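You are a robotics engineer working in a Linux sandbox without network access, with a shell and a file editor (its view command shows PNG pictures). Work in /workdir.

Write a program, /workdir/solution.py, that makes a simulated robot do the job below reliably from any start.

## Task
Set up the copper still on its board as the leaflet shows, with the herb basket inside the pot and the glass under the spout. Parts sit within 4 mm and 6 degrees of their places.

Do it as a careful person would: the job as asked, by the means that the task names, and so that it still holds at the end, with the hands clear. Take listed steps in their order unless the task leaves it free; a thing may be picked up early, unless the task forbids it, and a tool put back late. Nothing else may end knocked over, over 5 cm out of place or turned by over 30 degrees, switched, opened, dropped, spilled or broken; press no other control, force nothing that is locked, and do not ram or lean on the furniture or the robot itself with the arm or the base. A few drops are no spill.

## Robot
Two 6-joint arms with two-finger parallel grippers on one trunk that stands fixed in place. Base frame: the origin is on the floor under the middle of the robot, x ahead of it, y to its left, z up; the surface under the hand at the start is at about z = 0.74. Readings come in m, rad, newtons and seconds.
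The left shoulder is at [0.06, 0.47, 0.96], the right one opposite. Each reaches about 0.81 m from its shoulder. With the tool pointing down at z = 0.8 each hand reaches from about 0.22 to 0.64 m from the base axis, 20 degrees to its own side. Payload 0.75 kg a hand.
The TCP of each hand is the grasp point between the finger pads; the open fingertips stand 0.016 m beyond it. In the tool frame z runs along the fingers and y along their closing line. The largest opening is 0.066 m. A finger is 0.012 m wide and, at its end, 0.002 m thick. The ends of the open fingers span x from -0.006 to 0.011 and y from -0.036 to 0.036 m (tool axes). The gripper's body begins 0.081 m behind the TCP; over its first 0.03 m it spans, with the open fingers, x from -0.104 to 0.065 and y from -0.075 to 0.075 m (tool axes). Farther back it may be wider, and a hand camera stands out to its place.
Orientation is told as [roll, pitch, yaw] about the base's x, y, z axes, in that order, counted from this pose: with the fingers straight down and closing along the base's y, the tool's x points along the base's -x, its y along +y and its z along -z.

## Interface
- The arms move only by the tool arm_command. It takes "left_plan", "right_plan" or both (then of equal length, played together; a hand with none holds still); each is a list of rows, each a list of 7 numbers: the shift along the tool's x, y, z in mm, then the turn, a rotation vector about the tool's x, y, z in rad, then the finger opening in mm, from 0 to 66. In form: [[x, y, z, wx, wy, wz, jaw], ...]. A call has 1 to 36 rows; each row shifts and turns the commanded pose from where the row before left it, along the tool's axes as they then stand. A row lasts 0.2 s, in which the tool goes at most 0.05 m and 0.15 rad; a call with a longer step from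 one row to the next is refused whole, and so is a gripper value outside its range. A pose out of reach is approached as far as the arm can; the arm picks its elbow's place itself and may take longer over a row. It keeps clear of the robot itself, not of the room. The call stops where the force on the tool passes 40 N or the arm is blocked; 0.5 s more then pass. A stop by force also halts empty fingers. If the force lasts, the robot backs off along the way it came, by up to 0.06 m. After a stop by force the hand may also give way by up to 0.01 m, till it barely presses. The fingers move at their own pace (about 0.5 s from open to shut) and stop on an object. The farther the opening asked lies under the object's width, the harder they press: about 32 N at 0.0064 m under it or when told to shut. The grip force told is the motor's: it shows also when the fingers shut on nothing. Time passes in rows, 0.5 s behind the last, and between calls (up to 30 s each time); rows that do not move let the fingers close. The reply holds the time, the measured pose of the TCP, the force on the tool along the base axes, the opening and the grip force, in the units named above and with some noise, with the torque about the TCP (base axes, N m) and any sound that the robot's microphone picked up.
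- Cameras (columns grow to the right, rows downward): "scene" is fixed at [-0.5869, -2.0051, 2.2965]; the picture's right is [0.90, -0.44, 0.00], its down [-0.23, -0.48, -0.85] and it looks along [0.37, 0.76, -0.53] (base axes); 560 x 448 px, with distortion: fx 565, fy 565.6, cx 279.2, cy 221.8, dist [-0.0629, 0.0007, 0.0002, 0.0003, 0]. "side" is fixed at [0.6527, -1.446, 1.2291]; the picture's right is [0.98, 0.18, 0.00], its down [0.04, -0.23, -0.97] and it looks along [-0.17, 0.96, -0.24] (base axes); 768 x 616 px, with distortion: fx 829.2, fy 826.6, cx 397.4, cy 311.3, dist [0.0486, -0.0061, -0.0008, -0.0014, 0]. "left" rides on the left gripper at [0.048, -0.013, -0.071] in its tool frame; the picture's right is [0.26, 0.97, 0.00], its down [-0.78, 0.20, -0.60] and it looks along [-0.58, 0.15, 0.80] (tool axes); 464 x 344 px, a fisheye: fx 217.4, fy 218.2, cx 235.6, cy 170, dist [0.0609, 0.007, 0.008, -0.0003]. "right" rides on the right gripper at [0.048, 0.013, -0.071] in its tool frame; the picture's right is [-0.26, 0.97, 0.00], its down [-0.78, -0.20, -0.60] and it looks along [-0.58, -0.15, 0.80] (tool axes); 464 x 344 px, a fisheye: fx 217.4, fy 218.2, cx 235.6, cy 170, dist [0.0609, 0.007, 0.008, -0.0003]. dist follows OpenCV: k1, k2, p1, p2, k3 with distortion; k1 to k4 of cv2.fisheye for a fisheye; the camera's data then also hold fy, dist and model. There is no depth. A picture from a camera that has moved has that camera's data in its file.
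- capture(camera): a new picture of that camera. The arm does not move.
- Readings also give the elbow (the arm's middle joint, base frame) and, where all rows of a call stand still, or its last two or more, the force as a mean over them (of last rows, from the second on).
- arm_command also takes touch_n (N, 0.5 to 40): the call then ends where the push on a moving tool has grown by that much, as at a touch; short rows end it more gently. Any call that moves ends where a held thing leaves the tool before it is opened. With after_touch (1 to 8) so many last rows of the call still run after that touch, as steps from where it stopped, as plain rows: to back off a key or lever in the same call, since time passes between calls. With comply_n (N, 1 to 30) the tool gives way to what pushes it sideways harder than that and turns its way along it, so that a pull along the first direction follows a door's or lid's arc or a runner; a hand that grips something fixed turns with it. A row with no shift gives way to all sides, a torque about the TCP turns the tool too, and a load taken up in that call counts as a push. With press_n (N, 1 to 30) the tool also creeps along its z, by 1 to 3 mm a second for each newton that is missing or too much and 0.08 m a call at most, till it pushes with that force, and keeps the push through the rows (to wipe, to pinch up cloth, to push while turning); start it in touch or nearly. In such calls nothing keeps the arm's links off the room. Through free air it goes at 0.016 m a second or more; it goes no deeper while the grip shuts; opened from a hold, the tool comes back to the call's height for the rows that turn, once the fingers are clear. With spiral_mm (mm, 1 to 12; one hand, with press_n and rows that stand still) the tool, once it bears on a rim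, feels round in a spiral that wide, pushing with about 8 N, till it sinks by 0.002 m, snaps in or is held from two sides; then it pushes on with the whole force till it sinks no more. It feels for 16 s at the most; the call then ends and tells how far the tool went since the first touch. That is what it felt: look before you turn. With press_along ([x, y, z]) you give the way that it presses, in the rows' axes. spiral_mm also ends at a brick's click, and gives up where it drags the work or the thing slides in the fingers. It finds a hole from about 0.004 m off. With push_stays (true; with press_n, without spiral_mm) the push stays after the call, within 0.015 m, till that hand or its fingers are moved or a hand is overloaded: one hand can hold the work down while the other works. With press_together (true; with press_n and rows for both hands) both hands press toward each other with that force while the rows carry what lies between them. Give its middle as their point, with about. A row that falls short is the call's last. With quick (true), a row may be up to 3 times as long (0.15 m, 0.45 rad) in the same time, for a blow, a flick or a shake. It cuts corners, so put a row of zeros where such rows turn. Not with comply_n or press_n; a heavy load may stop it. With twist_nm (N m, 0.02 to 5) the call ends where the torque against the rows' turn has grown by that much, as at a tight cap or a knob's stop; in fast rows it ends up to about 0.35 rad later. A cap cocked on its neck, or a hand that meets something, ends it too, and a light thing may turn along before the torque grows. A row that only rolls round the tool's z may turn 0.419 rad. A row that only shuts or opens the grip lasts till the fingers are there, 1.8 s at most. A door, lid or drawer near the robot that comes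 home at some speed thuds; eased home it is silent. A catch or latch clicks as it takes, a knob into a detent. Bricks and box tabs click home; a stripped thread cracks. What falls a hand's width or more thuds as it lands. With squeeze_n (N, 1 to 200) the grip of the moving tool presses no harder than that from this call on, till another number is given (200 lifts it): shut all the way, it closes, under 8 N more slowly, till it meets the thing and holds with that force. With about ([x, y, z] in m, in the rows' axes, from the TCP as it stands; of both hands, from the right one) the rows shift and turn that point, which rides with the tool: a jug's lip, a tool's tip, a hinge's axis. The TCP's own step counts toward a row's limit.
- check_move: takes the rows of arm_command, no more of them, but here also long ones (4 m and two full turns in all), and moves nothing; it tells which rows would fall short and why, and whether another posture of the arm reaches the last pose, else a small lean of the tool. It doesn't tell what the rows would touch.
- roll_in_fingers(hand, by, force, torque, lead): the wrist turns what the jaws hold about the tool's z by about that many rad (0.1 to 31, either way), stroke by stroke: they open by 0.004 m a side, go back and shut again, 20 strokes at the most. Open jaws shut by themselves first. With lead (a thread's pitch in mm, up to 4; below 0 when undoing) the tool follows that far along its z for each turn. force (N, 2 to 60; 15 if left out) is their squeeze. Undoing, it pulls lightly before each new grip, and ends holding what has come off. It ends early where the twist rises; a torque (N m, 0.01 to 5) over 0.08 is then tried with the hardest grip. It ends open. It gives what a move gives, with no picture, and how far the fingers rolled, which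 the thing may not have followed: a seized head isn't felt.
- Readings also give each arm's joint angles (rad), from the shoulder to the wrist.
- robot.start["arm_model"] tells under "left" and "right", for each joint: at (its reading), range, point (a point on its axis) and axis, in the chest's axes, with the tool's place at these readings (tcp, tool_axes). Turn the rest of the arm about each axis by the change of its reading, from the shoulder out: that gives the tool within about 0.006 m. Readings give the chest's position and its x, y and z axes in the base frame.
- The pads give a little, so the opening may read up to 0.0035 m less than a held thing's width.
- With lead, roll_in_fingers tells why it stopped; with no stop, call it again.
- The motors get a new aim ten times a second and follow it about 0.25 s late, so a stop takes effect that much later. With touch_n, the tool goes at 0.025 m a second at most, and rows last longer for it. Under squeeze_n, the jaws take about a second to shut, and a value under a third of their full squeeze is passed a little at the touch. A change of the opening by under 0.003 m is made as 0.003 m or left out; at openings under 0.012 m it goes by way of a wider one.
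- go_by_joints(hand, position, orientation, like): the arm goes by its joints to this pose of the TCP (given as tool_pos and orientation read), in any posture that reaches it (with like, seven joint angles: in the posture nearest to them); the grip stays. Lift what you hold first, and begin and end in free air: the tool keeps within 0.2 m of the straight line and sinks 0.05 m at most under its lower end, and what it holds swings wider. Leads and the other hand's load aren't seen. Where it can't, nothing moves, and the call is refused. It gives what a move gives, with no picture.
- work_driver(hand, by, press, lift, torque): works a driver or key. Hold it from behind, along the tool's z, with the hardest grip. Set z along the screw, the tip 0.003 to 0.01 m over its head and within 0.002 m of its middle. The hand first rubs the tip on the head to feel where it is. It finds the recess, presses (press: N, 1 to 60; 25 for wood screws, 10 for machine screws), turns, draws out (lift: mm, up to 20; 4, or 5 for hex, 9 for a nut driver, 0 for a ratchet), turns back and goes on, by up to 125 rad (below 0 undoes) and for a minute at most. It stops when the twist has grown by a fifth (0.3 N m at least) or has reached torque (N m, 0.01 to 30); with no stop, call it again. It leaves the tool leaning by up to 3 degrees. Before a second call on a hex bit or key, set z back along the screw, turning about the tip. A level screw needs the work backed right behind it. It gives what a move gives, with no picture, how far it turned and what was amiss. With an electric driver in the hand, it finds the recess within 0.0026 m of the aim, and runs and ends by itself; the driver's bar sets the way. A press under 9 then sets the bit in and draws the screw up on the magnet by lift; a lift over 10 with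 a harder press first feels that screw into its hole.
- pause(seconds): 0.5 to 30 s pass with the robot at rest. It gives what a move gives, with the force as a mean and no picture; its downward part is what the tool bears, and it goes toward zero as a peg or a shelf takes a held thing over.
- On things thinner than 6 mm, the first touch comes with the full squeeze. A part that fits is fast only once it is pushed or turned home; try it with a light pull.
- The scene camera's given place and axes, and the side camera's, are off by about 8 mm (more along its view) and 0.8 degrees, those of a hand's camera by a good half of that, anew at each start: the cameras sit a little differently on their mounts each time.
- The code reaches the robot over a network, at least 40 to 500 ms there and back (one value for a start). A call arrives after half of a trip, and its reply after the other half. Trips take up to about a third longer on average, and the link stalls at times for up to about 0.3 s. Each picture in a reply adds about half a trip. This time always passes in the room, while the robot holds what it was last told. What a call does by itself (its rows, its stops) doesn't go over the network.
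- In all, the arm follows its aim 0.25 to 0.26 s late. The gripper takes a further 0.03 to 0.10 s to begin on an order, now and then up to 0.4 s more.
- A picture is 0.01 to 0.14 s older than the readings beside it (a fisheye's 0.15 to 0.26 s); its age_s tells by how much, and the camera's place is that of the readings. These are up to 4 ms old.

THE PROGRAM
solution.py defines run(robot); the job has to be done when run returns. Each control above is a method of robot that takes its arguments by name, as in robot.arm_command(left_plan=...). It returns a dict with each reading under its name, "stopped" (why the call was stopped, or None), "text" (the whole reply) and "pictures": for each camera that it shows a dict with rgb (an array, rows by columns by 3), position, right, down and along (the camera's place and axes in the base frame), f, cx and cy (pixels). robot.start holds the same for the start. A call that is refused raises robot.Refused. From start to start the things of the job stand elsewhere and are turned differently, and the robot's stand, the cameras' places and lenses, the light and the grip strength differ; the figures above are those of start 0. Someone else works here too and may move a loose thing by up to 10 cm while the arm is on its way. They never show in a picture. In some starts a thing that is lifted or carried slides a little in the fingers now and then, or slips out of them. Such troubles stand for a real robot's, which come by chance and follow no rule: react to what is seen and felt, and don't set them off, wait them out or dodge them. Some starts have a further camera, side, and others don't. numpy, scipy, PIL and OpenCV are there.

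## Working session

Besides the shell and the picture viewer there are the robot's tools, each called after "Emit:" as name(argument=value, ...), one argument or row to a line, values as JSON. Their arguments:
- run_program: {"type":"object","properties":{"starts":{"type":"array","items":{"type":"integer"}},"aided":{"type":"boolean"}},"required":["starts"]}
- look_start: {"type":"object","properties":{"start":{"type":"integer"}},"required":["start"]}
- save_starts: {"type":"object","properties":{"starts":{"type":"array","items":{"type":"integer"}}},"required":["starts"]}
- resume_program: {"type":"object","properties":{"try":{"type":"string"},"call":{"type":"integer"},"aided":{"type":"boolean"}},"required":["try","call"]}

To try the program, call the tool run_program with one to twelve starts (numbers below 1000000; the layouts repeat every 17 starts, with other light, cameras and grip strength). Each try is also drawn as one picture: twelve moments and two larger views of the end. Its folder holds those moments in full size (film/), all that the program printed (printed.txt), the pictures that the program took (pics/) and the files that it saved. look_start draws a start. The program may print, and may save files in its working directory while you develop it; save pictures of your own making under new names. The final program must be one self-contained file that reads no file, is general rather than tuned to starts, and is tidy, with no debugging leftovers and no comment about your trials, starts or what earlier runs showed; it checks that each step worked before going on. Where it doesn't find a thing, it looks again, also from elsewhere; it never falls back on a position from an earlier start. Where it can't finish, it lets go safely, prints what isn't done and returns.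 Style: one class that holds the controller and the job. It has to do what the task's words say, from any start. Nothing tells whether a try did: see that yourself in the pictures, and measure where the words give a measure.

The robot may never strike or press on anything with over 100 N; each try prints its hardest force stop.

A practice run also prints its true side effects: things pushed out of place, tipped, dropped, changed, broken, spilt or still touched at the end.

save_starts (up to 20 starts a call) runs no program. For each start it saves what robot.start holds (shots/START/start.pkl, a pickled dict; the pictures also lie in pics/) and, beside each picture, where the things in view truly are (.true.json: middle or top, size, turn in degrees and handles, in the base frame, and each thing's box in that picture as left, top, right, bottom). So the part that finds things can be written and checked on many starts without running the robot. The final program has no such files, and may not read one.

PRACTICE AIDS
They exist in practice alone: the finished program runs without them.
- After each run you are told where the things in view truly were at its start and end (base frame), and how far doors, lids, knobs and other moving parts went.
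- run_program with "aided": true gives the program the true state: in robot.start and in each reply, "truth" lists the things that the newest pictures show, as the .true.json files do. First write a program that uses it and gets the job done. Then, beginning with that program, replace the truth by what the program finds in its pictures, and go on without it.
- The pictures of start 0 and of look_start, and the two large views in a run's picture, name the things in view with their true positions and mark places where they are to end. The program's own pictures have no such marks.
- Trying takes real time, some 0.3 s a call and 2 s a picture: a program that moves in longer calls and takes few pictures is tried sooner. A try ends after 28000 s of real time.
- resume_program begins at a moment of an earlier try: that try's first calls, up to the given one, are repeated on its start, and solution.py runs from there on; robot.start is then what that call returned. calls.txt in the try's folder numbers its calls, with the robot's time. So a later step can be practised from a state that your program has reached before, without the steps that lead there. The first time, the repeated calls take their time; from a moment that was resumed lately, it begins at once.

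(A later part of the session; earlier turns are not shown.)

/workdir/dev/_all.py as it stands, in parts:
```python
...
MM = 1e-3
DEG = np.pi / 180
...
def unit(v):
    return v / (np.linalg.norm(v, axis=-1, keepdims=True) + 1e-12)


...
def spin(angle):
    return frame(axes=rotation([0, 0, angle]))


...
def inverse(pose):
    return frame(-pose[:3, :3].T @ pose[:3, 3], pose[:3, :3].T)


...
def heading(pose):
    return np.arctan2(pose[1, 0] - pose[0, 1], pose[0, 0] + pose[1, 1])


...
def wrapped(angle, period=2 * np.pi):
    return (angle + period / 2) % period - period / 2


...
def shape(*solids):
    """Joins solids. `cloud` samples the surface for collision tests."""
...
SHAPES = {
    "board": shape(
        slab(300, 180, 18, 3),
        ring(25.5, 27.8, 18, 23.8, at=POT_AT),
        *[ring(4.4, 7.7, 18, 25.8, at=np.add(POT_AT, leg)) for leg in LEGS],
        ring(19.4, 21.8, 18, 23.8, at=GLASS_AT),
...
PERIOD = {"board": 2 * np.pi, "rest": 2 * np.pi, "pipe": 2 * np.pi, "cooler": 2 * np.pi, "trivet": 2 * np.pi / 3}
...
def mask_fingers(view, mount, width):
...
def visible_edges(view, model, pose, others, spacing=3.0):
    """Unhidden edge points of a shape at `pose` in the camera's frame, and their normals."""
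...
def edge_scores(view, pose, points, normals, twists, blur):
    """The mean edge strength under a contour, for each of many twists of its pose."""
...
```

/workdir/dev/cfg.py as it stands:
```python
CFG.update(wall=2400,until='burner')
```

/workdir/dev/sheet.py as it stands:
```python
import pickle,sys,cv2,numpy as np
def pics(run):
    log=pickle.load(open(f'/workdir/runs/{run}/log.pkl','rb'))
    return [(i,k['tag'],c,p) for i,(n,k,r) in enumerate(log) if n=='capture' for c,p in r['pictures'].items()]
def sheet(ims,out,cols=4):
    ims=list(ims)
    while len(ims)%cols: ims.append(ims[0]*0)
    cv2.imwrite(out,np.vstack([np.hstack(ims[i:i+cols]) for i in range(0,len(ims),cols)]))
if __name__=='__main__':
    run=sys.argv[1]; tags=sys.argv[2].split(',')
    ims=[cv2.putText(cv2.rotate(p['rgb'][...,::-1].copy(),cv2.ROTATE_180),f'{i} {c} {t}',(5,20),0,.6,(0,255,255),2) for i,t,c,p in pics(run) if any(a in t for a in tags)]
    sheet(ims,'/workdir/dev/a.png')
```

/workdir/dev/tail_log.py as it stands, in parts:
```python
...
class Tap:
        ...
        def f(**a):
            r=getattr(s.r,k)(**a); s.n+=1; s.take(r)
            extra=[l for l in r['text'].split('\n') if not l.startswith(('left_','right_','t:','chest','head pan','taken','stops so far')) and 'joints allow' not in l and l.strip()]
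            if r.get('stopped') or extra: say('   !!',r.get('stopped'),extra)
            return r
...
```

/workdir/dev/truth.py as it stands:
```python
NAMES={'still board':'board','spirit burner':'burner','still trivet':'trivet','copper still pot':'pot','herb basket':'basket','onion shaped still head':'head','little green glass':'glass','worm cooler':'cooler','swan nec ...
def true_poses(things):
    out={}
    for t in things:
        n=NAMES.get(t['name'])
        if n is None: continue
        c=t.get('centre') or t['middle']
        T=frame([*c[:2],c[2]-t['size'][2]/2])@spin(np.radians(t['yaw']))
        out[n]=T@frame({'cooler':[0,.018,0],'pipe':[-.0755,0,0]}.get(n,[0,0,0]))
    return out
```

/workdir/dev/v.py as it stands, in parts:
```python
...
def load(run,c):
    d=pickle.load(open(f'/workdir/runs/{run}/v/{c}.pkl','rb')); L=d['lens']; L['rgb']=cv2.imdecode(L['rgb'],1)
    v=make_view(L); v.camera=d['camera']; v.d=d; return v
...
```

```bash
cd /workdir; echo "CFG.update(wall=2400)" > dev/cfg.py; cut -c1-220 runs/016_start31/log.txt 2>/dev/null | head -80 || ls runs/016_start31; ls runs/016_start31; cat dev/f3.py; cat dev/sum.py; cat dev/lg.sh
```

```text
2 t2 SURVEY
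2 t2 TOUR
46 t115 ===== burner wall 226
46 t115 PICK right burner tilt 30 at (0.0 0.0 24.0) from (38.1 8.4 74.0) q (1.1 0.9 1.1 -0.0 0.6 0.0)
48 t152    MOVED board (-58.0 24.0 0.0) yaw -1.0 tilt 0
48 t152  look r boar?19 pot88 triv91 burn90 glas98 bask79 lean 0.0 | true z740 tilt 0 d(-2.4 -0.4 -0.0)
50 t155  look r boar?17 pot88 triv87 burn85 bask82 lean 0.0 | true z740 tilt 0 d(-2.5 -0.4 -0.0)
50 t155   FAIL in pick Failure('something else is not where it was')
50 t155   FAIL in advance Failure('something else is not where it was')
50 t155 RECOVER
51 t157   jaw l 66 -> 66.0 F 0.0
52 t159   jaw r 66 -> 66.0 F 0.1
54 t168 INSPECT board
55 t168  look r boar?27 rest83 pipe88 cool77 pot88 lean 0.0 | true z740 tilt 0 d(-2.5 -0.4 -0.0)
57 t175  look r boar?26 pot78 triv91 head75 burn?44 lean 0.0 | true z740 tilt 0 d(-2.5 -0.3 -0.0)
57 t175   watch az 64 dip 29 d 0.17
60 t186    MOVED board (-7.0 -18.0 0.0) yaw 0.0 tilt 0
60 t186  look r boar?37 pot91 pipe95 cool68 head78 glas94 hold?24 lean 0.0 | true z740 tilt 0 d(-2.5 -0.3 -0.0)
60 t186   watch az -26 dip 29 d 0.17
60 t186   FAIL in inspect Lost('the board is not where it was')
60 t186   FAIL in advance Lost('the board is not where it was')
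60 t186 RECOVER
61 t188   jaw l 66 -> 66.0 F 0.1
62 t190   jaw r 66 -> 66.0 F 0.2
64 t198 LOSE board
64 t198 FIND_AGAIN board
66 t203  look r pot77 triv84 burn90 glas95 bask82 lean 0.0 | true z740 tilt 0 d(-2.5 -0.4 -0.0)
66 t203   watch az 34 dip 54 d 0.25
68 t210  look r triv85 burn95 lean 0.0 | true z740 tilt 0 d(-2.6 -0.3 -0.0)
68 t210   watch az 119 dip 63 d 0.25
71 t222  look r pot90 rest88 pipe96 cool70 glas91 lean 0.0 | true z740 tilt 0 d(-2.6 -0.3 -0.0)
71 t222   watch az -41 dip 54 d 0.25
73 t234  look r cool83 glas94 lean 0.0 | true z740 tilt 0 d(-2.6 -0.3 -0.0)
73 t234   watch az -117 dip 75 d 0.25
76 t250  look l rest?41 pipe80 cool75 glas94 lean 0.0 | true z740 tilt 0 d(-2.6 -0.3 -0.0)
76 t250   watch az -13 dip 42 d 0.30
78 t255  look l pot95 rest76 pipe92 cool89 glas88 lean 0.0 | true z740 tilt 0 d(-2.6 -0.3 -0.0)
78 t255   watch az -100 dip 32 d 0.36
78 t255 PICK right burner tilt 53 at (0.0 0.0 20.0) from (38.0 8.3 74.0) q (0.9 1.0 1.2 1.3 0.6 -1.8)
81 t285  look r boar?16/6 pot84 triv87 burn88 head83 bask84 lean 0.0 | true z740 tilt 0 d(-3.3 -0.5 -0.0)
83 t288  look r boar?20 pot82 burn82 triv94 head87 lean 0.0 | true z740 tilt 0 d(-3.3 -0.5 -0.1)
83 t288   FAIL in pick Failure('something else is not where it was')
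83 t288   FAIL in advance Failure('something else is not where it was')
83 t288 RECOVER
84 t290   jaw l 66 -> 66.0 F 0.0
85 t292   jaw r 66 -> 66.0 F 0.0
87 t302 INSPECT board
88 t302  look r rest83 pipe88 cool77 pot85 lean 0.0 | true z740 tilt 0 d(-3.4 -0.5 -0.1)
90 t310  look r boar?51 triv94 burn90 lean 0.0 | true z740 tilt 0 d(-3.4 -0.5 -0.1)
90 t310   watch az 158 dip 18 d 0.21
92 t316  look r boar?37 pot89 lean 0.0 | true z740 tilt 0 d(-3.4 -0.5 -0.1)
92 t316   watch az 74 dip 42 d 0.26
92 t316   FAIL in inspect Lost('the board is not where it was')
92 t316   FAIL in advance Lost('the board is not where it was')
92 t316 RECOVER
93 t318   jaw l 66 -> 66.0 F 0.1
94 t319   jaw r 66 -> 66.0 F 0.0
95 t325 LOSE board
95 t325 FIND_AGAIN board
98 t336  look r  lean 0.0 | true z740 tilt 0 d(-3.4 -0.5 -0.1)
98 t336   watch az 154 dip 54 d 0.25
100 t345  look r triv83 burn93 bask79 lean 0.0 | true z740 tilt 0 d(-3.3 -0.5 -0.1)
100 t345   watch az 63 dip 75 d 0.30
102 t350  look r rest50 pot88 triv84 pipe87 cool95 burn92 lean 0.0 | true z740 tilt 0 d(-3.3 -0.5 -0.1)
102 t350   watch az -1 dip 42 d 0.36
104 t363  look r rest87 pot80 triv88 head77 burn91 glas73 lean 0.0 | true z740 tilt 0 d(-3.3 -0.5 -0.1)
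104 t363   watch az 91 dip 45 d 0.30
107 t373  look l pot88 rest81 burn90 pipe91 cool64 lean 0.0 | true z740 tilt 0 d(-3.3 -0.6 -0.1)
107 t373   watch az -106 dip 45 d 0.30
109 t378  look l  lean 0.0 | true z740 tilt 0 d(-3.3 -0.6 -0.1)
109 t378   watch az -28 dip 63 d 0.30
109 t378 TOUR
112 t399  look l pot76 head98 rest80 pipe86 burn92 cool81 glas86 lean 0.0 | true z740 tilt 0 d(-3.3 -0.6 -0.1)
114 t403  look l pot83 rest93 pipe89 head93 burn84 bask89 glas91 lean 0.0 | true z740 tilt 0 d(-3.3 -0.6 -0.1)
116 t407  look l pot85 triv91 rest78 pipe98 cool82 burn91 bask82 glas93 lean 0.0 | true z740 tilt 0 d(-3.3 -0.6 -0.1)
118 t411  look l triv92 pot84 head93 burn90 lean 0.0 | true z740 tilt 0 d(-3.3 -0.6 -0.1)
120 t416  look l pot85 triv86 head97 bask85 lean 0.0 | true z740 tilt 0 d(-3.3 -0.6 -0.1)
122 t420  look l triv93 pot93 lean 0.0 | true z740 tilt 0 d(-3.3 -0.6 -0.1)
124 t425  look l pot70 head91 bask88 glas92 lean 0.0 | true z740 tilt 0 d(-3.4 -0.6 -0.1)
126 t429  look l pot93 head94 bask93 lean 0.0 | true z740 tilt 0 d(-3.4 -0.5 -0.1)
calls.txt
film
film.png
log.txt
pics
printed.txt
solution.py
st
v
from v import *
def views_of(run,calls):
    out=[]
    for c in calls:
        v=load(run,c); d=v.d; v.hand=d['hand']; v.joints=d['joints']; mask_fingers(v,d['mount'],d['width'][v.hand]); out.append(v)
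    return out
if __name__=='__main__':
    B=restore('016_start31','c64'); V=views_of('016_start31',[66,68,71,73,76,78]); T=V[-1].d['truth'].get('board',B.truth['board'])[1]
    print('true',T[:3,3],heading(T)/DEG,B.last_seen)
    rp=B.rate_place
    def rate(name,pose,views,slack):
        s,p=rp(name,pose,views,slack); print('  ',slack,pose[:3,3]*100,round(heading(pose)/DEG),round(lean(pose)/DEG),'-> %.2f'%s,p[:3,3]*100,round(heading(p)/DEG)); return s,p
    B.rate_place=rate
    B.search(['board'],V[:3],B.last_seen['board'],False); B.anchor.pop('board',None)
    print('6 views'); B.search(['board'],V,B.last_seen['board'],False); B.anchor.pop('board',None)
    print('true'); rate('board',T,V,4.)
    cv2.imwrite('a.png',np.concatenate([np.concatenate([overlay(v,[],1) for v in V[i:i+3]],1) for i in (0,3)]))
# short account of runs: python dev/sum.py 014
import sys,re,glob,numpy as np
for f in sorted(glob.glob(f'/workdir/runs/{sys.argv[1]}*/log.txt')):
    print('##',f.split('/')[-2]); cur=None; parts=[]
    for l in open(f):
        m=re.match(r'(\d+) t(\d+) (.*)',l)
        if not m: print('  ',l.rstrip()[:150]); continue
        n,t,x=int(m[1]),int(m[2]),m[3]
        if x.startswith('=====') or x.startswith('END'): cur=dict(name=x.split()[1][:4] if x[0]=='=' else x,n=n,t=t,g=[],low=0,ev=[],sup=[],seat=''); parts.append(cur); continue
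        if cur is None: continue
        g=re.search(r'grip \((.*?)\)',x)
        if g: cur['g'].append([float(v) for v in g[1].split()])
        s=re.search(r' '+cur['name']+r'\??(\d+)',x)
        if s and 'look' in x: cur['sup'].append(int(s[1]))
        s=re.search(r'seat (\(.*?\)( yaw \S+)?)',x)
        if s: cur['seat']=s[1]
        if x.startswith('LOWER'): cur['low']+=1
        if x.startswith('PICK'): cur['ev'].append(f'{n}:'+x[5]+x.split()[4]); cur['g'].append(None)
        if x.startswith(('SET_DOWN','FIND')): cur['ev'].append(f'{n}:'+x[:4])
        if 'FAIL in advance' in x: cur['ev'].append(f'{n}:'+re.sub(r'.*\([\'"]|[\'"]\)|the ','',x)[:34])
        if 'MOVED' in x: cur['ev'].append(f'{n}:'+' '.join(x.split()[:5]))
        if '!!' in x: cur['ev'].append(f'{n}:!'+re.sub(r'.*?(\(row \d+: |hand\): |\[.)','',x,count=1)[:36])
    for p,q in zip(parts,parts[1:]+[None]):
        if p['name'].startswith('END'): print('  ',p['n'],p['t'],p['name']); continue
        d=[np.linalg.norm(np.subtract(a,b)) for a,b in zip(p['g'],p['g'][1:]) if a and b]
        print(f"  {p['n']} {p['name']} {(q['t']-p['t']) if q else '?'}s low{p['low']} slide{max(d,default=0):.0f} sup{min(p['sup'],default=0)}/{int(np.median(p['sup'] or [0]))} {p['seat']}",'; '.join(p['ev'][:int(sys.argv[2]) if len(sys.argv)>2 else 9]))
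#!/bin/bash
# lg.sh RUN from to [keep-regex]
grep -v "!! None" /workdir/runs/$1/log.txt | awk -v a=$2 -v b=$3 '$1>=a && $1<=b' | python3 -c "
import sys,re
keep=sys.argv[1].split(',')
for l in sys.stdin:
    if ' look ' in l:
        h,*r=l.rstrip().split(' | '); w=h.split(); l=' '.join(w[:1]+w[3:4]+[x for x in w[4:] if not re.match(r'[a-z]{3,4}\??\d',x) or x[:3] in keep])+' '+' '.join(r)
    print(l.rstrip().replace('   ',' ')[:170])
" "$4"
```

```bash
cd /workdir; for d in runs/016_*; do echo $d; grep -E " (LOSE|PUT_AWAY)|something else" $d/log.txt | cut -c1-100 | head -8; done; python dev/sum.py 016_start21 14; python dev/sum.py 016_start27 14; python dev/sum.py 016_start17 14; cat dev/v.py
```

```text
runs/016_start17
runs/016_start19
148 t330 LOSE pot
runs/016_start21
55 t171 LOSE burner
runs/016_start24
runs/016_start25
55 t150 LOSE burner
runs/016_start26
runs/016_start27
391 t806 LOSE glass
runs/016_start31
50 t155   FAIL in pick Failure('something else is not where it was')
50 t155   FAIL in advance Failure('something else is not where it was')
64 t198 LOSE board
83 t288   FAIL in pick Failure('something else is not where it was')
83 t288   FAIL in advance Failure('something else is not where it was')
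95 t325 LOSE board
## 016_start21
  46 burn 241s low1 slide1 sup19/82 (-0.3 -0.2 0.1) 46:l52; 50:MOVED burner (-54.0 -13.0 0.0); 51:burner is not where it was; 55:FIND; 62:l0; 75:SET_; 88:r30
  131 triv 237s low1 slide1 sup77/81 (-0.9 0.1 -0.5) yaw 0.1 131:l45; 154:!the force on the tool passed its lim; 155:left arm was stopped: stopped in r; 159:SET_; 160:!the force on the tool passed its lim; 162:!the force on the tool passed its lim; 178:r30
  229 pot 89s low1 slide0 sup57/81 (-0.0 1.6 0.4) 229:l83
  272 bask 101s low1 slide1 sup44/74 (-0.1 -0.8 0.4) 272:l75
  322 head 114s low1 slide1 sup66/79 (-1.1 0.5 0.1) 322:l83
  378 glas 89s low1 slide1 sup77/85 (-0.4 0.7 -0.0) 378:l37
  415 cool 438s low8 slide3 sup57/78 (0.3 0.6 0.2) yaw -1.1 415:r30; 514:cooler does not go into its seat; 580:cooler does not go into its seat; 583:SET_; 595:r38
  654 pipe 201s low1 slide36 sup38/84 (0.2 1.3 -0.2) yaw 0.7 654:r23; 671:l89
  741 ther 126s low2 slide6 sup40/87 (0.1 0.7 0.5) 741:r60
  807 revi 57s low0 slide0 sup0/0  
   821 1811 END wall 2011
## 016_start27
  46 burn 142s low1 slide1 sup51/82 (-0.4 -0.8 0.0) 46:l38
  122 triv 89s low1 slide0 sup70/80 (0.0 -0.6 -0.5) yaw -0.1 122:l37
  170 pot 66s low1 slide0 sup66/82 (-2.3 1.3 0.7) 170:l45
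  206 bask 85s low1 slide1 sup41/80 (-0.2 -1.6 -0.3) 206:l45
  252 head 78s low1 slide1 sup69/83 (-0.8 -0.2 0.0) 252:l60
  300 glas 262s low3 slide0 sup30/85 (-2.3 0.5 0.8) 300:l30; 373:l14; 387:glass is not where it was; 391:FIND
  398 cool 72s low1 slide1 sup69/78 (-0.1 0.6 0.4) yaw 0.0 398:r38
  438 pipe 162s low1 slide33 sup69/82 (0.3 -0.6 -0.7) yaw -0.1 438:r52; 451:!right hand out of reach, approached ; 452:right arm was stopped: out of reac; 455:!right hand out of reach, approached ; 456:right arm was stopped: out of reac; 461:l46
  528 ther 143s low2 slide1 sup54/86 (0.8 0.6 1.0) 528:r68; 568:r40
  609 revi 55s low0 slide0 sup0/0  
   624 1260 END wall 1485
## 016_start17
  46 burn 135s low1 slide1 sup73/76 (0.2 -0.4 -0.3) 46:l60
  106 triv 91s low1 slide2 sup75/80 (-0.4 0.4 -0.1) yaw 0.0 106:l45
  154 pot 94s low1 slide1 sup70/80 (-1.4 0.5 0.4) 154:l60
  201 bask 113s low1 slide1 sup51/74 (0.5 -1.0 0.4) 201:l67
  264 head 125s low1 slide1 sup71/80 (-0.4 0.5 -0.1) 264:l68
  334 glas 148s low1 slide1 sup53/79 (0.1 0.4 -0.2) 334:r8
  411 cool 94s low1 slide0 sup67/84 (-0.3 -0.2 -0.1) yaw -0.7 411:r15
  461 pipe 273s low3 slide3 sup40/87 (-0.8 -0.8 -0.6) yaw -0.3 461:r45
  622 ther 88s low1 slide1 sup66/80 (-0.2 -0.4 0.6) 622:r52
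  667 revi 53s low0 slide0 sup0/0  
   681 1331 END wall 1510
from lib import *
# python v.py RUN call[:crop] ...   overlays of the filter's poses
def load(run,c):
    d=pickle.load(open(f'/workdir/runs/{run}/v/{c}.pkl','rb')); L=d['lens']; L['rgb']=cv2.imdecode(L['rgb'],1)
    v=make_view(L); v.camera=d['camera']; v.d=d; return v
def draw(v,s=2,names=None,dots=True,label=''):
    d=v.d; back=inverse(v.camera); items=[]
    if dots:
      for n,P in d['poses'].items():
        if names and n not in names: continue
        others=[(SHAPES[m],back@Q,.0003) for m,Q in d['poses'].items() if m!=n]
        p,_=visible_edges(v,SHAPES[n],back@P,others,4.0)
        items.append((apply(back@P,p),(0,255,0) if n!=d['active'] else (255,0,255)))
    return overlay(v,items,s,label)
def crop(v,im,s,point,half):
    u=project(v.lens,apply(inverse(v.camera),np.array(point))); H,W=im.shape[:2]
    x,y=int(W-u[0]*s),int(H-u[1]*s); x=np.clip(x,half,W-half); y=np.clip(y,half,H-half)
    return im[y-half:y+half,x-half:x+half].copy()
if __name__=='__main__':
    run=sys.argv[1]; ims=[]
    for a in sys.argv[2:]:
        a=a.split(':'); v=load(run,a[0].rstrip('n')); dots=not a[0].endswith('n')
        if len(a)==1: ims.append(draw(v,1.5,dots=dots,label=a[0]))
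        else:
            s=float(a[3]) if len(a)>3 else 3; P=v.d['poses'][a[1]]
            im=crop(v,draw(v,s,dots=dots),s,apply(P,UP*float(a[2])*MM),250); ims.append(cv2.putText(im,a[0],(5,20),0,.55,(0,255,255),2))
    cols=3 if ims[0].shape[1]<600 else 2
    while len(ims)%cols and len(ims)>cols: ims.append(0*ims[0])
    cv2.imwrite('/workdir/dev/a.png',np.concatenate([np.concatenate(ims[i:i+cols],1) for i in range(0,len(ims),cols)]))
```

```bash
cd /workdir; dev/lg.sh 016_start21 415 530 coo,boa | cut -c1-150 | head -90
```

```text
415 r boar79 seat (-0.4 0.7 -0.0) lean 0.7 true z758 tilt 0 d(-1.4 3.2 0.5)
415 t989 ===== cooler wall 1104
415 t989 PICK right cooler tilt 30 at (0.0 0.0 90.0) from (48.1 -34.3 74.0) q (0.1 0.7 1.3 0.3 1.5 -2.5)
419 r boar87 cool81 lean 0.1 true z740 tilt 0 d(-3.1 1.7 0.4)
421 r cool76 boar87 lean 0.1 true z740 tilt 0 d(-3.1 1.7 0.4)
424 r cool75 boar91 lean 0.1 true z740 tilt 0 d(-3.1 1.8 0.4)
426 r cool80 boar93 lean 0.1 true z740 tilt 0 d(-3.1 1.8 0.4)
431 t1029 jaw r 0 -> 17.4 F 33.2
433 r cool81 boar91 grip (-0.2 -0.1 89.5) w17.4 lean 0.8 true z759 tilt 0 d(-3.9 2.5 0.1)
433 t1031 INSERT right cooler
436 r boar79 cool83 grip (-0.1 -0.1 90.1) w16.9 seat (2.4 -1.3 34.7) yaw -0.3 lean 1.2 true z874 tilt 1 d(-3.0 2.5 1.3)
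438 l boar69 cool58 grip (-0.2 -0.0 90.0) w16.9 seat (2.3 -1.3 35.5) yaw -0.3 lean 1.2 true z874 tilt 1 d(-3.1 2.5 2.1)
438 t1049 watch az -71 dip 30 d 0.21
442 r boar78 cool84 grip (-0.1 -0.1 90.1) w16.9 seat (0.6 0.5 25.0) yaw -0.1 lean 0.1 true z864 tilt 0 d(-1.8 3.4 1.6)
444 l boar81 cool78 grip (-0.1 -0.1 90.1) w16.9 seat (-0.7 -0.0 24.5) yaw -0.1 lean 0.1 true z864 tilt 0 d(-2.1 2.8 1.1)
444 t1064 watch az 12 dip 29 d 0.32
449 r boar77 cool84 grip (-0.1 -0.1 90.1) w16.9 seat (1.6 -0.2 20.0) yaw -0.1 lean 0.2 true z858 tilt 0 d(-2.1 2.8 1.5)
450 l boar81 cool77 grip (-0.1 -0.1 90.1) w16.9 seat (1.6 -0.2 19.9) yaw -0.1 lean 0.2 true z858 tilt 0 d(-2.1 2.8 1.5)
453 r boar75 cool86 grip (-0.1 -0.1 90.1) w16.9 seat (0.1 0.2 19.1) yaw -0.2 lean 0.2 true z858 tilt 0 d(-2.3 3.1 0.6)
454 l boar81 cool78 grip (-0.1 -0.0 90.1) w16.9 seat (0.2 0.3 19.1) yaw -0.3 lean 0.2 true z858 tilt 0 d(-2.2 3.1 0.6)
454 t1077 LOWER right cooler
456 r boar79 cool85 grip (-0.1 -0.1 90.1) w16.9 seat (-0.6 -0.9 9.3) yaw -0.1 lean 0.3 true z848 tilt 1 d(-2.3 3.1 0.9)
457 l boar83 cool77 grip (-0.1 -0.1 90.2) w16.9 seat (-0.6 -0.9 9.2) yaw -0.0 lean 0.4 true z850 tilt 1 d(-2.3 3.1 -0.3)
458 t1084  drive r 1 err (1.5 1.0 9.9) 1.4deg F(6.1 9.3 5.4)
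459 r boar78 cool81 grip (-0.1 -0.2 90.0) w16.9 seat (-0.1 0.8 9.4) yaw -0.5 lean 1.0 true z848 tilt 1 d(-3.5 3.7 0.9)
460 l boar80 cool78 grip (-0.1 -0.3 90.0) w16.9 seat (-0.0 0.7 9.3) yaw -0.8 lean 0.9 true z848 tilt 1 d(-3.5 3.6 0.8)
462 r boar81 cool86 grip (-0.1 -0.2 89.9) w16.9 seat (-0.2 0.7 24.4) yaw -0.7 lean 0.9 true z864 tilt 1 d(-3.6 3.6 0.9)
464 l boar73 cool68 grip (-0.1 -0.1 89.9) w16.9 seat (0.3 0.1 24.3) yaw -0.6 lean 0.7 true z864 tilt 1 d(-3.1 3.0 0.9)
464 t1096 watch az -75 dip 45 d 0.21
469 r boar79 cool83 grip (-0.1 -0.2 89.9) w16.9 seat (2.0 0.3 21.7) yaw -0.2 lean 0.3 true z862 tilt 1 d(-1.4 3.2 0.3)
470 l boar70 cool71 grip (-0.2 -0.1 89.9) w16.9 seat (2.2 0.2 21.6) yaw -0.3 lean 0.3 true z862 tilt 1 d(-1.3 3.1 0.2)
475 r boar84 cool83 grip (-0.2 -0.1 89.9) w16.9 seat (-1.1 1.3 20.0) yaw -0.0 lean 0.5 true z860 tilt 1 d(-1.6 3.2 0.6)
476 l boar72 cool70 grip (-0.2 -0.1 89.9) w16.9 seat (-0.9 1.2 20.0) yaw 0.0 lean 0.4 true z860 tilt 1 d(-1.4 3.1 0.6)
478 r boar81 cool83 grip (-0.2 -0.1 89.9) w16.9 seat (-0.2 0.3 19.0) yaw 0.0 lean 0.5 true z858 tilt 1 d(-1.6 3.2 0.6)
479 l boar71 cool72 grip (-0.2 -0.1 89.9) w16.9 seat (0.0 0.2 19.0) yaw -0.0 lean 0.5 true z858 tilt 1 d(-1.4 3.2 0.5)
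479 t1116 LOWER right cooler
481 r boar83 cool84 grip (-0.2 -0.2 89.9) w16.9 seat (-0.1 1.3 12.5) yaw -0.1 lean 0.6 true z852 tilt 1 d(-2.8 3.3 0.1)
482 l boar74 cool73 grip (-0.2 -0.1 90.0) w16.9 seat (0.1 1.3 12.5) yaw -0.5 lean 0.6 true z852 tilt 1 d(-2.6 3.4 0.0)
483 t1123  drive r 1 err (2.1 1.4 10.5) 1.2deg F(1.7 2.3 3.8)
484 r boar82 cool82 grip (-0.2 -0.3 90.0) w16.9 seat (0.2 0.5 9.4) yaw -0.4 lean 1.4 true z848 tilt 1 d(-3.2 2.4 0.9)
485 l boar73 cool70 grip (-0.2 -0.2 90.0) w16.9 seat (0.3 0.5 9.3) yaw -0.4 lean 1.4 true z848 tilt 1 d(-3.1 2.4 0.9)
487 r boar80 cool83 grip (-0.2 -0.3 89.8) w16.9 seat (1.5 2.4 21.8) yaw -0.2 lean 1.5 true z860 tilt 1 d(-3.2 3.5 1.3)
489 l boar75 cool67 grip (-0.2 -0.3 89.7) w16.9 seat (1.8 2.0 22.5) yaw 0.1 lean 1.5 true z862 tilt 1 d(-3.9 3.1 1.1)
489 t1133 watch az -11 dip 30 d 0.26
494 r boar84 cool85 grip (-0.2 -0.3 89.8) w16.9 seat (-1.9 -1.3 19.3) yaw 0.2 lean 0.2 true z858 tilt 0 d(-2.6 2.8 0.9)
495 l boar79 cool72 grip (-0.2 -0.3 89.7) w16.9 seat (-1.7 -1.2 19.5) yaw 0.5 lean 0.1 true z858 tilt 0 d(-2.4 2.9 1.0)
500 r boar80 cool84 grip (-0.2 -0.3 89.8) w16.9 seat (1.3 -0.0 19.9) yaw -0.4 lean 0.0 true z858 tilt 0 d(-2.1 2.9 1.5)
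501 l boar79 cool71 grip (-0.2 -0.2 89.7) w16.9 seat (1.5 0.0 19.9) yaw -0.2 lean 0.1 true z860 tilt 0 d(-1.9 3.0 0.5)
505 r boar85 cool84 grip (-0.2 -0.2 89.8) w16.9 seat (-0.4 0.6 18.8) yaw -0.1 lean 0.2 true z858 tilt 0 d(-2.8 3.6 1.4)
506 l boar80 cool71 grip (-0.2 -0.3 89.8) w16.9 seat (-0.2 0.7 18.8) yaw -0.1 lean 0.2 true z858 tilt 0 d(-2.6 3.6 1.3)
506 t1157 LOWER right cooler
508 r boar83 cool82 grip (-0.2 -0.3 89.8) w16.9 seat (-0.8 0.8 11.9) yaw 0.2 lean 0.4 true z852 tilt 1 d(-2.2 3.8 0.5)
509 l boar81 cool70 grip (-0.2 -0.2 89.9) w16.9 seat (-0.7 0.8 11.7) yaw 0.1 lean 0.4 true z852 tilt 1 d(-2.1 3.8 0.2)
510 t1164  drive r 1 err (0.8 1.4 9.9) 1.2deg F(2.8 1.3 1.3)
511 r boar82 cool84 grip (-0.3 -0.4 90.0) w16.9 seat (-0.2 0.9 9.1) yaw -0.0 lean 0.5 true z848 tilt 1 d(-2.9 3.0 0.6)
512 l boar78 cool68 grip (-0.3 -0.4 90.0) w16.9 seat (-0.2 0.9 9.1) yaw 0.3 lean 0.5 true z848 tilt 1 d(-2.9 3.0 0.7)
514 r boar80 cool83 grip (-0.3 -0.4 89.7) w16.9 seat (-0.8 0.4 20.5) yaw 0.3 lean 0.8 true z860 tilt 1 d(-3.5 3.5 1.1)
514 t1168 FAIL in insert Failure('the cooler does not go into its seat')
514 t1168 FAIL in advance Failure('the cooler does not go into its seat')
514 t1168 RECOVER
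515 t1170 jaw r 0 -> 16.9 F 33.1
516 t1172 jaw l 66 -> 66.0 F 0.0
517 t1178 INSERT right cooler
519 r boar82 cool84 grip (-0.3 -0.3 89.7) w16.9 seat (-0.3 -1.6 31.5) yaw 0.3 lean 0.1 true z870 tilt 0 d(-3.0 2.5 1.1)
521 l boar69 cool60 grip (-0.2 -0.3 89.6) w16.9 seat (0.5 -1.2 32.8) yaw 0.3 lean 0.2 true z872 tilt 0 d(-2.2 2.9 1.4)
521 t1186 watch az -71 dip 30 d 0.21
524 r boar83 cool83 grip (-0.3 -0.3 89.6) w16.9 seat (0.1 0.6 24.7) yaw -0.1 lean 0.1 true z864 tilt 0 d(-2.3 2.6 1.2)
526 l boar77 cool77 grip (-0.3 -0.3 89.7) w16.9 seat (0.1 0.5 25.6) yaw -0.0 lean 0.1 true z864 tilt 0 d(-2.3 2.4 1.1)
526 t1199 watch az 12 dip 29 d 0.32
530 r boar83 cool85 grip (-0.3 -0.3 89.7) w16.9 seat (-0.8 0.4 20.0) yaw -0.1 lean 0.1 true z860 tilt 0 d(-2.3 3.3 0.6)
```

```bash
cd /workdir/dev; export OMP_NUM_THREADS=1 OPENBLAS_NUM_THREADS=1; python - <<'E'
from v import *
import os
for c in sorted(int(f[:-4]) for f in os.listdir('/workdir/runs/016_start21/v')):
    if c<415 or c>655: continue
    d=pickle.load(open(f'/workdir/runs/016_start21/v/{c}.pkl','rb'))
    if 'cooler' in d['truth'] and 'board' in d['truth'] and c%3==0:
        print(c,d['hand'][0],'bel %.1f true %.1f'%(heading(d['poses']['cooler'])/DEG,heading(d['truth']['cooler'][1])/DEG),'board bel %.1f true %.1f'%(heading(d['poses']['board'])/DEG,heading(d['truth']['board'][1])/DEG), d['truth']['cooler'][0]['yaw'])
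E
python v.py 016_start21 460:cooler:10:4 459:cooler:10:3 485:cooler:10:4 512:cooler:10:4 460n:cooler:10:4 485n:cooler:10:4
```

```text
426 r bel -90.5 true -91.0 board bel 164.2 true 164.0 -91.0
438 l bel 163.9 true 152.0 board bel 164.2 true 164.0 152.0
444 l bel 164.1 true 152.0 board bel 164.2 true 164.0 152.0
450 l bel 164.1 true 153.0 board bel 164.2 true 164.0 153.0
453 r bel 164.0 true 152.0 board bel 164.2 true 164.0 152.0
456 r bel 164.1 true 153.0 board bel 164.2 true 164.0 153.0
459 r bel 163.7 true 152.0 board bel 164.2 true 164.0 152.0
462 r bel 163.5 true 152.0 board bel 164.2 true 164.0 152.0
489 l bel 164.3 true 153.0 board bel 164.2 true 164.0 153.0
495 l bel 164.7 true 153.0 board bel 164.2 true 164.0 153.0
501 l bel 164.0 true 152.0 board bel 164.2 true 164.0 152.0
519 r bel 164.5 true 153.0 board bel 164.2 true 164.0 153.0
531 l bel 164.1 true 152.0 board bel 164.2 true 164.0 152.0
537 l bel 164.1 true 152.0 board bel 164.2 true 164.0 152.0
552 l bel 164.0 true 152.0 board bel 164.2 true 164.0 152.0
567 l bel 162.7 true 152.0 board bel 164.2 true 164.0 152.0
585 r bel -120.9 true -132.0 board bel 164.2 true 164.0 -132.0
597 r bel -119.9 true -131.0 board bel 164.2 true 164.0 -131.0
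609 r bel 163.5 true 153.0 board bel 164.2 true 164.0 153.0
618 l bel 163.9 true 152.0 board bel 164.2 true 164.0 152.0
621 r bel 164.2 true 153.0 board bel 164.2 true 164.0 153.0
627 r bel 164.0 true 152.0 board bel 164.2 true 164.0 152.0
630 r bel 164.0 true 152.0 board bel 164.2 true 164.0 152.0
633 r bel 163.4 true 152.0 board bel 164.2 true 164.0 152.0
636 r bel 163.4 true 152.0 board bel 164.2 true 164.0 152.0
639 l bel 163.2 true 152.0 board bel 164.2 true 164.0 152.0
642 r bel 163.9 true 156.0 board bel 164.2 true 164.0 156.0
645 r bel 164.1 true 157.0 board bel 164.2 true 164.0 157.0
648 r bel 163.7 true 158.0 board bel 164.2 true 164.0 158.0
651 r bel 163.2 true 158.0 board bel 164.2 true 164.0 158.0
654 l bel 163.0 true 158.0 board bel 164.2 true 164.0 158.0
```

View /workdir/dev/a.png

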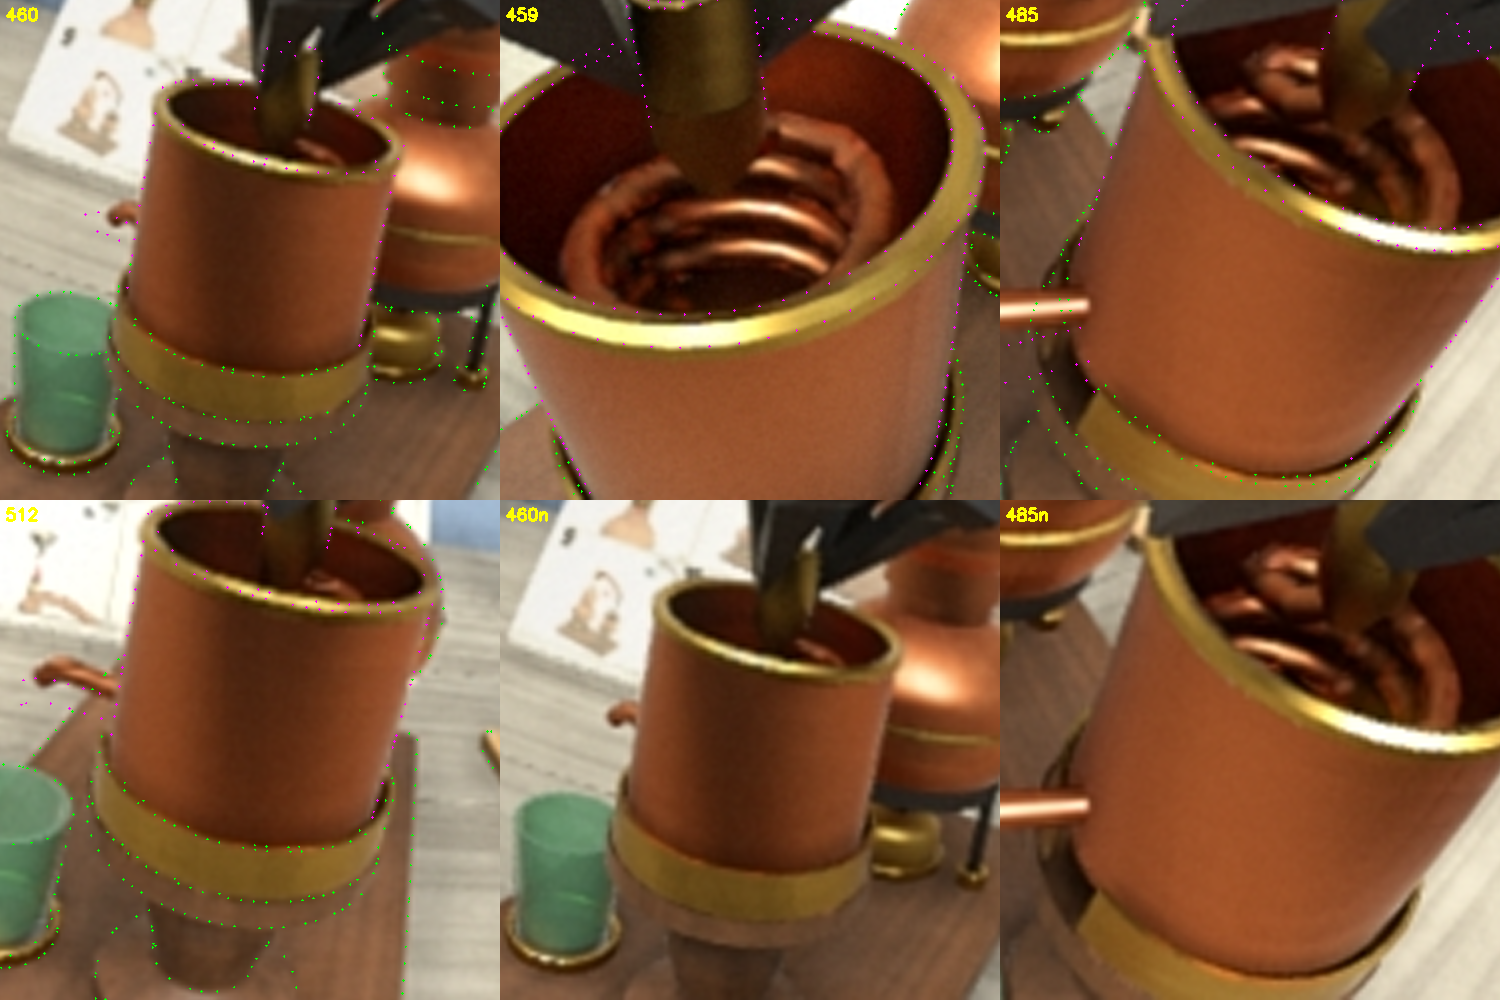

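```bash
cd /workdir/dev; export OMP_NUM_THREADS=1 OPENBLAS_NUM_THREADS=1; cat > y1.py <<'E'
from v import *
import os,glob
# believed against true heading of parts with a heading, while they are the active part
for run in sorted(glob.glob('/workdir/runs/'+sys.argv[1]+'*')):
    out={}
    for c in sorted(int(f[:-4]) for f in os.listdir(run+'/v')):
        d=pickle.load(open(f'{run}/v/{c}.pkl','rb')); n=d['active']
        if n in sys.argv[2:] and n in d['truth'] and n in d['poses']:
            out.setdefault(n,[]).append(f"{c}:{wrapped(heading(d['poses'][n])-heading(d['truth'][n][1]),PERIOD[n])/DEG:.0f}")
    for n in out: print(run[-11:],n,' '.join(out[n][:9]),'...',' '.join(out[n][-2:]))
E
python y1.py 016 cooler; python y1.py 015 cooler;python y1.py 014 cooler; python y1.py 016 trivet
```

```text
016_start17 cooler 414:1 416:1 418:1 422:1 425:-0 427:-0 429:-1 433:-1 435:-1 ... 460:-2 461:-2
016_start19 cooler 431:0 433:0 436:-1 439:-1 441:-1 443:-1 445:-1 448:-3 452:-4 ... 502:-0 503:0
016_start21 cooler 419:0 421:0 424:1 426:1 433:1 436:12 438:12 442:12 444:12 ... 653:5 654:5
016_start24 cooler 311:-1 313:-1 315:-0 320:-0 323:-0 325:-1 329:-0 332:0 334:1 ... 386:-3 387:-3
016_start27 cooler 401:-1 403:-1 406:-1 408:-1 411:-1 414:-6 416:-3 421:-3 423:-3 ... 437:-3 438:-3
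015_start12 cooler 303:-0 305:-0 307:-0 309:-0 312:-0 315:-0 318:-1 322:-1 325:-1 ... 353:0 354:1
/015_start3 cooler 500:1 502:1 506:1 511:1 515:-0 517:-0 519:0 523:-0 525:-0 ... 539:-1 540:-1
/015_start5 cooler 352:-1 354:-1 356:-1 358:-1 361:-1 364:-1 366:-2 371:-1 373:-1 ... 396:-1 397:-2
014_start12 cooler 342:0 344:0 346:0 348:0 351:-1 354:-1 356:-1 359:-1 361:-1 ... 375:-1 376:-1
014_start13 cooler 319:-1 321:-1 324:-1 326:-1 329:-1 331:-1 333:-1 335:-1 338:-1 ... 366:-2 367:-2
/014_start6 cooler 339:-1 341:-1 343:-1 345:-1 348:-1 351:-1 353:-1 356:-1 358:-1 ... 374:-1 375:-0
016_start17 trivet 109:0 111:0 114:0 117:0 120:-0 122:-0 124:-0 129:-1 131:-1 ... 153:0 154:0
016_start19 trivet 83:0 85:0 87:0 89:-0 92:0 95:0 97:0 99:-0 101:-0 ... 139:-0 140:-0
016_start21 trivet 134:-0 136:-0 139:-0 142:-0 145:0 148:-0 150:-0 169:-1 173:-1 ... 228:-1 229:-1
016_start24 trivet 80:-0 82:-0 84:-0 87:-0 90:-0 92:-1 94:-1 99:-0 101:-0 ... 123:-0 124:-0
016_start27 trivet 126:0 128:0 130:0 133:0 136:-1 139:-0 141:-1 144:-0 146:-0 ... 169:-1 170:-1
```

```bash
cd /workdir/dev; export OMP_NUM_THREADS=1 OPENBLAS_NUM_THREADS=1; cat lib.py | head -60; cat > y2.py <<'E'
from v import *
import os,glob
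SP=shape(*SHAPES['cooler'].solids[2:]); BODY=shape(SHAPES['cooler'].solids[0])
for run in sys.argv[1:]:
    last=None; k=0
    for c in sorted(int(f[:-4]) for f in os.listdir(f'/workdir/runs/{run}/v')):
        d=pickle.load(open(f'/workdir/runs/{run}/v/{c}.pkl','rb'))
        if d['active']!='cooler' or 'cooler' not in d['truth'] or 'cooler' not in d['fits']: continue
        P=d['poses']['cooler']; 
        if P[2,3]<.83: continue
        if last is not None and any(np.linalg.norm(d['camera'][:3,3]-l)<.03 for l in last): continue
        last=(last or [])+[d['camera'][:3,3]]
        v=load(run,c); mask_fingers(v,d['mount'],d['width'][d['hand']])
        back=inverse(v.camera); L=d['fits']['cooler'][3]
        others=[(SHAPES[m],back@Q,MM) for m,Q in d['poses'].items() if m!='cooler']+[(BODY,L,MM)]
        A=np.arange(-40,41,2)*DEG; S=[];N=[]
        for a in A:
            p,n=visible_edges(v,SP,L@spin(a),others,2.0); N.append(len(p))
            S.append(len(p)*(edge_scores(v,L@spin(a),p,n,np.zeros((1,6)),1.3)[0]-.3) if len(p) else 0)
        S=np.array(S); b=S.argmax(); true=wrapped(heading(d['truth']['cooler'][1])-heading(v.camera@L))
        way=unit((P-v.camera)[:3,3]); w=P[:3,:3].T@way
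        print(run,c,d['hand'][0],'d%.2f'%np.linalg.norm(L[:3,3]),'way',w.round(1),'n',N[b],'best %.0f true %.0f'%(A[b]/DEG,true/DEG),'score %.0f rival8 %.0f rival14 %.0f'%(S[b],S[abs(A-A[b])>7*DEG].max(),S[abs(A-A[b])>13*DEG].max()))
E
python y2.py 016_start{17,19,21,24,27} 015_start{3,5,12} 014_start{13,6}
```

```text
import glob,pickle,sys,time
sys.path.insert(0,'/workdir/dev')
_src=''.join(open(_f).read() for _f in sorted(glob.glob('/workdir/src/*.py'))); open('/workdir/dev/_all.py','w').write(_src)
exec(compile(_src,'/workdir/dev/_all.py','exec'))
from sheet import sheet
np.set_printoptions(precision=2,suppress=True,linewidth=190)
NS=SimpleNamespace
exec(open('/workdir/dev/truth.py').read())
def overlay(view,items,s=2,label='',mask=False,gamma=1):
    im=((view.image[...,::-1]/255)**gamma*255).astype(np.uint8)
    if mask: im[view.usable==0,2]=np.maximum(im[view.usable==0,2],170)
    im=cv2.resize(im,None,fx=s,fy=s,interpolation=cv2.INTER_CUBIC)
    for X,c in items:
        for u in project(view.lens,X): cv2.circle(im,tuple(np.round(((u+.5)*s-.5)*16).astype(int)),12,c,-1,shift=4)
    return cv2.putText(cv2.rotate(im,cv2.ROTATE_180),label,(5,20),0,.55,(0,255,255),2)
def layout(s):
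    import json; out={}
    for f in glob.glob(f'/workdir/shots/{s}/pics/*.true.json'):
        j=json.load(open(f)); out.update(true_poses(j if isinstance(j,list) else j['things']))
    return out
def restore(run,tag):
    B=StillBuilder.__new__(StillBuilder); D,n,truth=pickle.load(open(f'/workdir/runs/{run}/st/{tag}.pkl','rb')); B.__dict__.update(D); B.truth=truth; return B
016_start17 427 r d0.18 way [ 0.1  0.1 -1. ] n 21 best 0 true 0 score 9 rival8 1 rival14 -0
016_start17 429 l d0.20 way [-0.1  0.9 -0.5] n 31 best 0 true 1 score 11 rival8 -0 rival14 -0
016_start17 435 l d0.21 way [-0.9  0.1 -0.5] n 30 best 0 true 1 score 16 rival8 10 rival14 10
016_start17 455 r d0.18 way [ 0.1  0.1 -1. ] n 20 best 0 true 1 score 10 rival8 5 rival14 5
016_start19 452 r d0.11 way [-0.2  0.8 -0.6] n 0 best -40 true 4 score 0 rival8 0 rival14 0
016_start19 455 l d0.26 way [ 0.5  0.7 -0.5] n 32 best 2 true 2 score 8 rival8 1 rival14 -4
016_start19 462 l d0.26 way [ 0.1  1.  -0. ] n 12 best 2 true 1 score 4 rival8 -1 rival14 -1
016_start19 502 r d0.17 way [-0.2  0.8 -0.6] n 0 best -40 true 0 score 0 rival8 0 rival14 0
016_start21 436 r d0.16 way [-0.3 -0.4 -0.8] n 0 best -40 true -12 score 0 rival8 0 rival14 0
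016_start21 438 l d0.21 way [-0.5  0.7 -0.5] n 32 best -12 true -12 score 14 rival8 5 rival14 4
016_start21 444 l d0.32 way [-0.8 -0.4 -0.5] n 8 best -12 true -12 score 5 rival8 4 rival14 4
016_start21 464 l d0.21 way [-0.4  0.6 -0.7] n 32 best -20 true -12 score 4 rival8 3 rival14 0
016_start21 484 r d0.15 way [-0.3 -0.5 -0.8] n 0 best -40 true -12 score 0 rival8 0 rival14 0
016_start21 489 l d0.26 way [-0.9 -0.1 -0.5] n 20 best -14 true -11 score 11 rival8 6 rival14 3
016_start21 609 r d0.15 way [ 0.1 -0.6 -0.8] n 0 best -40 true -10 score 0 rival8 0 rival14 0
016_start21 618 l d0.21 way [-0.8 -0.3 -0.5] n 13 best -12 true -12 score 8 rival8 3 rival14 3
016_start21 639 l d0.21 way [-0.3  0.8 -0.5] n 32 best -12 true -11 score 10 rival8 2 rival14 -4
016_start21 648 r d0.15 way [ 0.2 -0.6 -0.8] n 0 best -40 true -6 score 0 rival8 0 rival14 0
016_start21 653 r d0.20 way [ 0.2 -0.6 -0.8] n 0 best -36 true -5 score 0 rival8 0 rival14 0
016_start24 350 l d0.13 way [ 0.4 -0.6 -0.7] n 1 best -24 true 0 score 0 rival8 0 rival14 0
016_start24 352 r d0.20 way [ 0.6  0.8 -0.2] n 33 best 8 true 2 score 10 rival8 8 rival14 7
016_start24 358 r d0.32 way [ 0.1  0.9 -0.3] n 21 best 4 true 3 score 3 rival8 -1 rival14 -4
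016_start24 381 l d0.13 way [ 0.4 -0.6 -0.7] n 0 best -40 true 3 score 0 rival8 0 rival14 0
016_start24 386 l d0.18 way [ 0.5 -0.6 -0.6] n 0 best -12 true 3 score 0 rival8 0 rival14 0
016_start27 414 r d0.15 way [ 0.4 -0.4 -0.8] n 1 best -14 true 6 score 0 rival8 0 rival14 0
016_start27 416 l d0.20 way [-0.8 -0.1 -0.5] n 27 best 2 true 3 score 15 rival8 3 rival14 3
016_start27 423 l d0.26 way [-0.1 -0.9 -0.5] n 0 best -40 true 3 score 0 rival8 0 rival14 0
016_start27 437 r d0.20 way [ 0.4 -0.4 -0.8] n 0 best -6 true 3 score 0 rival8 0 rival14 0
015_start3 517 r d0.18 way [-0.2  0.  -1. ] n 11 best 0 true 0 score 6 rival8 0 rival14 0
015_start3 519 l d0.17 way [-0.7  0.7 -0.2] n 33 best 0 true -0 score 13 rival8 8 rival14 4
015_start3 525 l d0.21 way [ 0.   1.  -0.3] n 24 best 0 true 0 score 11 rival8 2 rival14 2
015_start3 534 r d0.18 way [-0.2  0.  -1. ] n 10 best 0 true 1 score 5 rival8 2 rival14 0
015_start5 364 r d0.14 way [-0.2 -0.6 -0.8] n 0 best -40 true 1 score 0 rival8 0 rival14 0
015_start5 366 l d0.20 way [-0.2  0.9 -0.5] n 31 best 0 true 1 score 11 rival8 -2 rival14 -2
015_start5 373 l d0.21 way [-1.  -0.1 -0.2] n 28 best 2 true 2 score 13 rival8 9 rival14 3
015_start5 391 r d0.14 way [-0.2 -0.6 -0.8] n 0 best -40 true 1 score 0 rival8 0 rival14 0
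015_start5 396 r d0.19 way [-0.2 -0.6 -0.8] n 0 best -40 true 1 score 0 rival8 0 rival14 0
015_start12 315 r d0.18 way [-0.1 -0.1 -1. ] n 0 best -40 true 0 score 0 rival8 0 rival14 0
015_start12 318 l d0.21 way [ 0.3  0.9 -0.2] n 31 best 2 true 1 score 4 rival8 3 rival14 3
015_start12 325 l d0.32 way [ 0.7  0.2 -0.7] n 25 best 2 true 1 score 13 rival8 4 rival14 3
015_start12 348 r d0.18 way [-0.1 -0.1 -1. ] n 0 best -40 true -1 score 0 rival8 0 rival14 0
014_start13 340 r d0.17 way [-0.2  0.3 -0.9] n 10 best 0 true 1 score 2 rival8 0 rival14 -0
014_start13 342 l d0.21 way [ 0.4  0.9 -0.2] n 31 best 0 true 1 score 4 rival8 -2 rival14 -4
014_start13 350 l d0.32 way [ 0.9 -0.4 -0.3] n 14 best 6 true 1 score 5 rival8 4 rival14 4
014_start13 361 r d0.17 way [-0.2  0.3 -0.9] n 8 best 0 true 2 score 3 rival8 1 rival14 0
014_start6 351 r d0.16 way [-0.1  0.4 -0.9] n 0 best -2 true 1 score 0 rival8 0 rival14 0
014_start6 353 l d0.26 way [ 0.6  0.7 -0.3] n 29 best 0 true 1 score 13 rival8 5 rival14 3
014_start6 358 l d0.32 way [ 0.8  0.3 -0.5] n 29 best 0 true 1 score 16 rival8 8 rival14 1
014_start6 369 r d0.16 way [-0.1  0.4 -0.9] n 0 best -14 true 2 score 0 rival8 0 rival14 0
```

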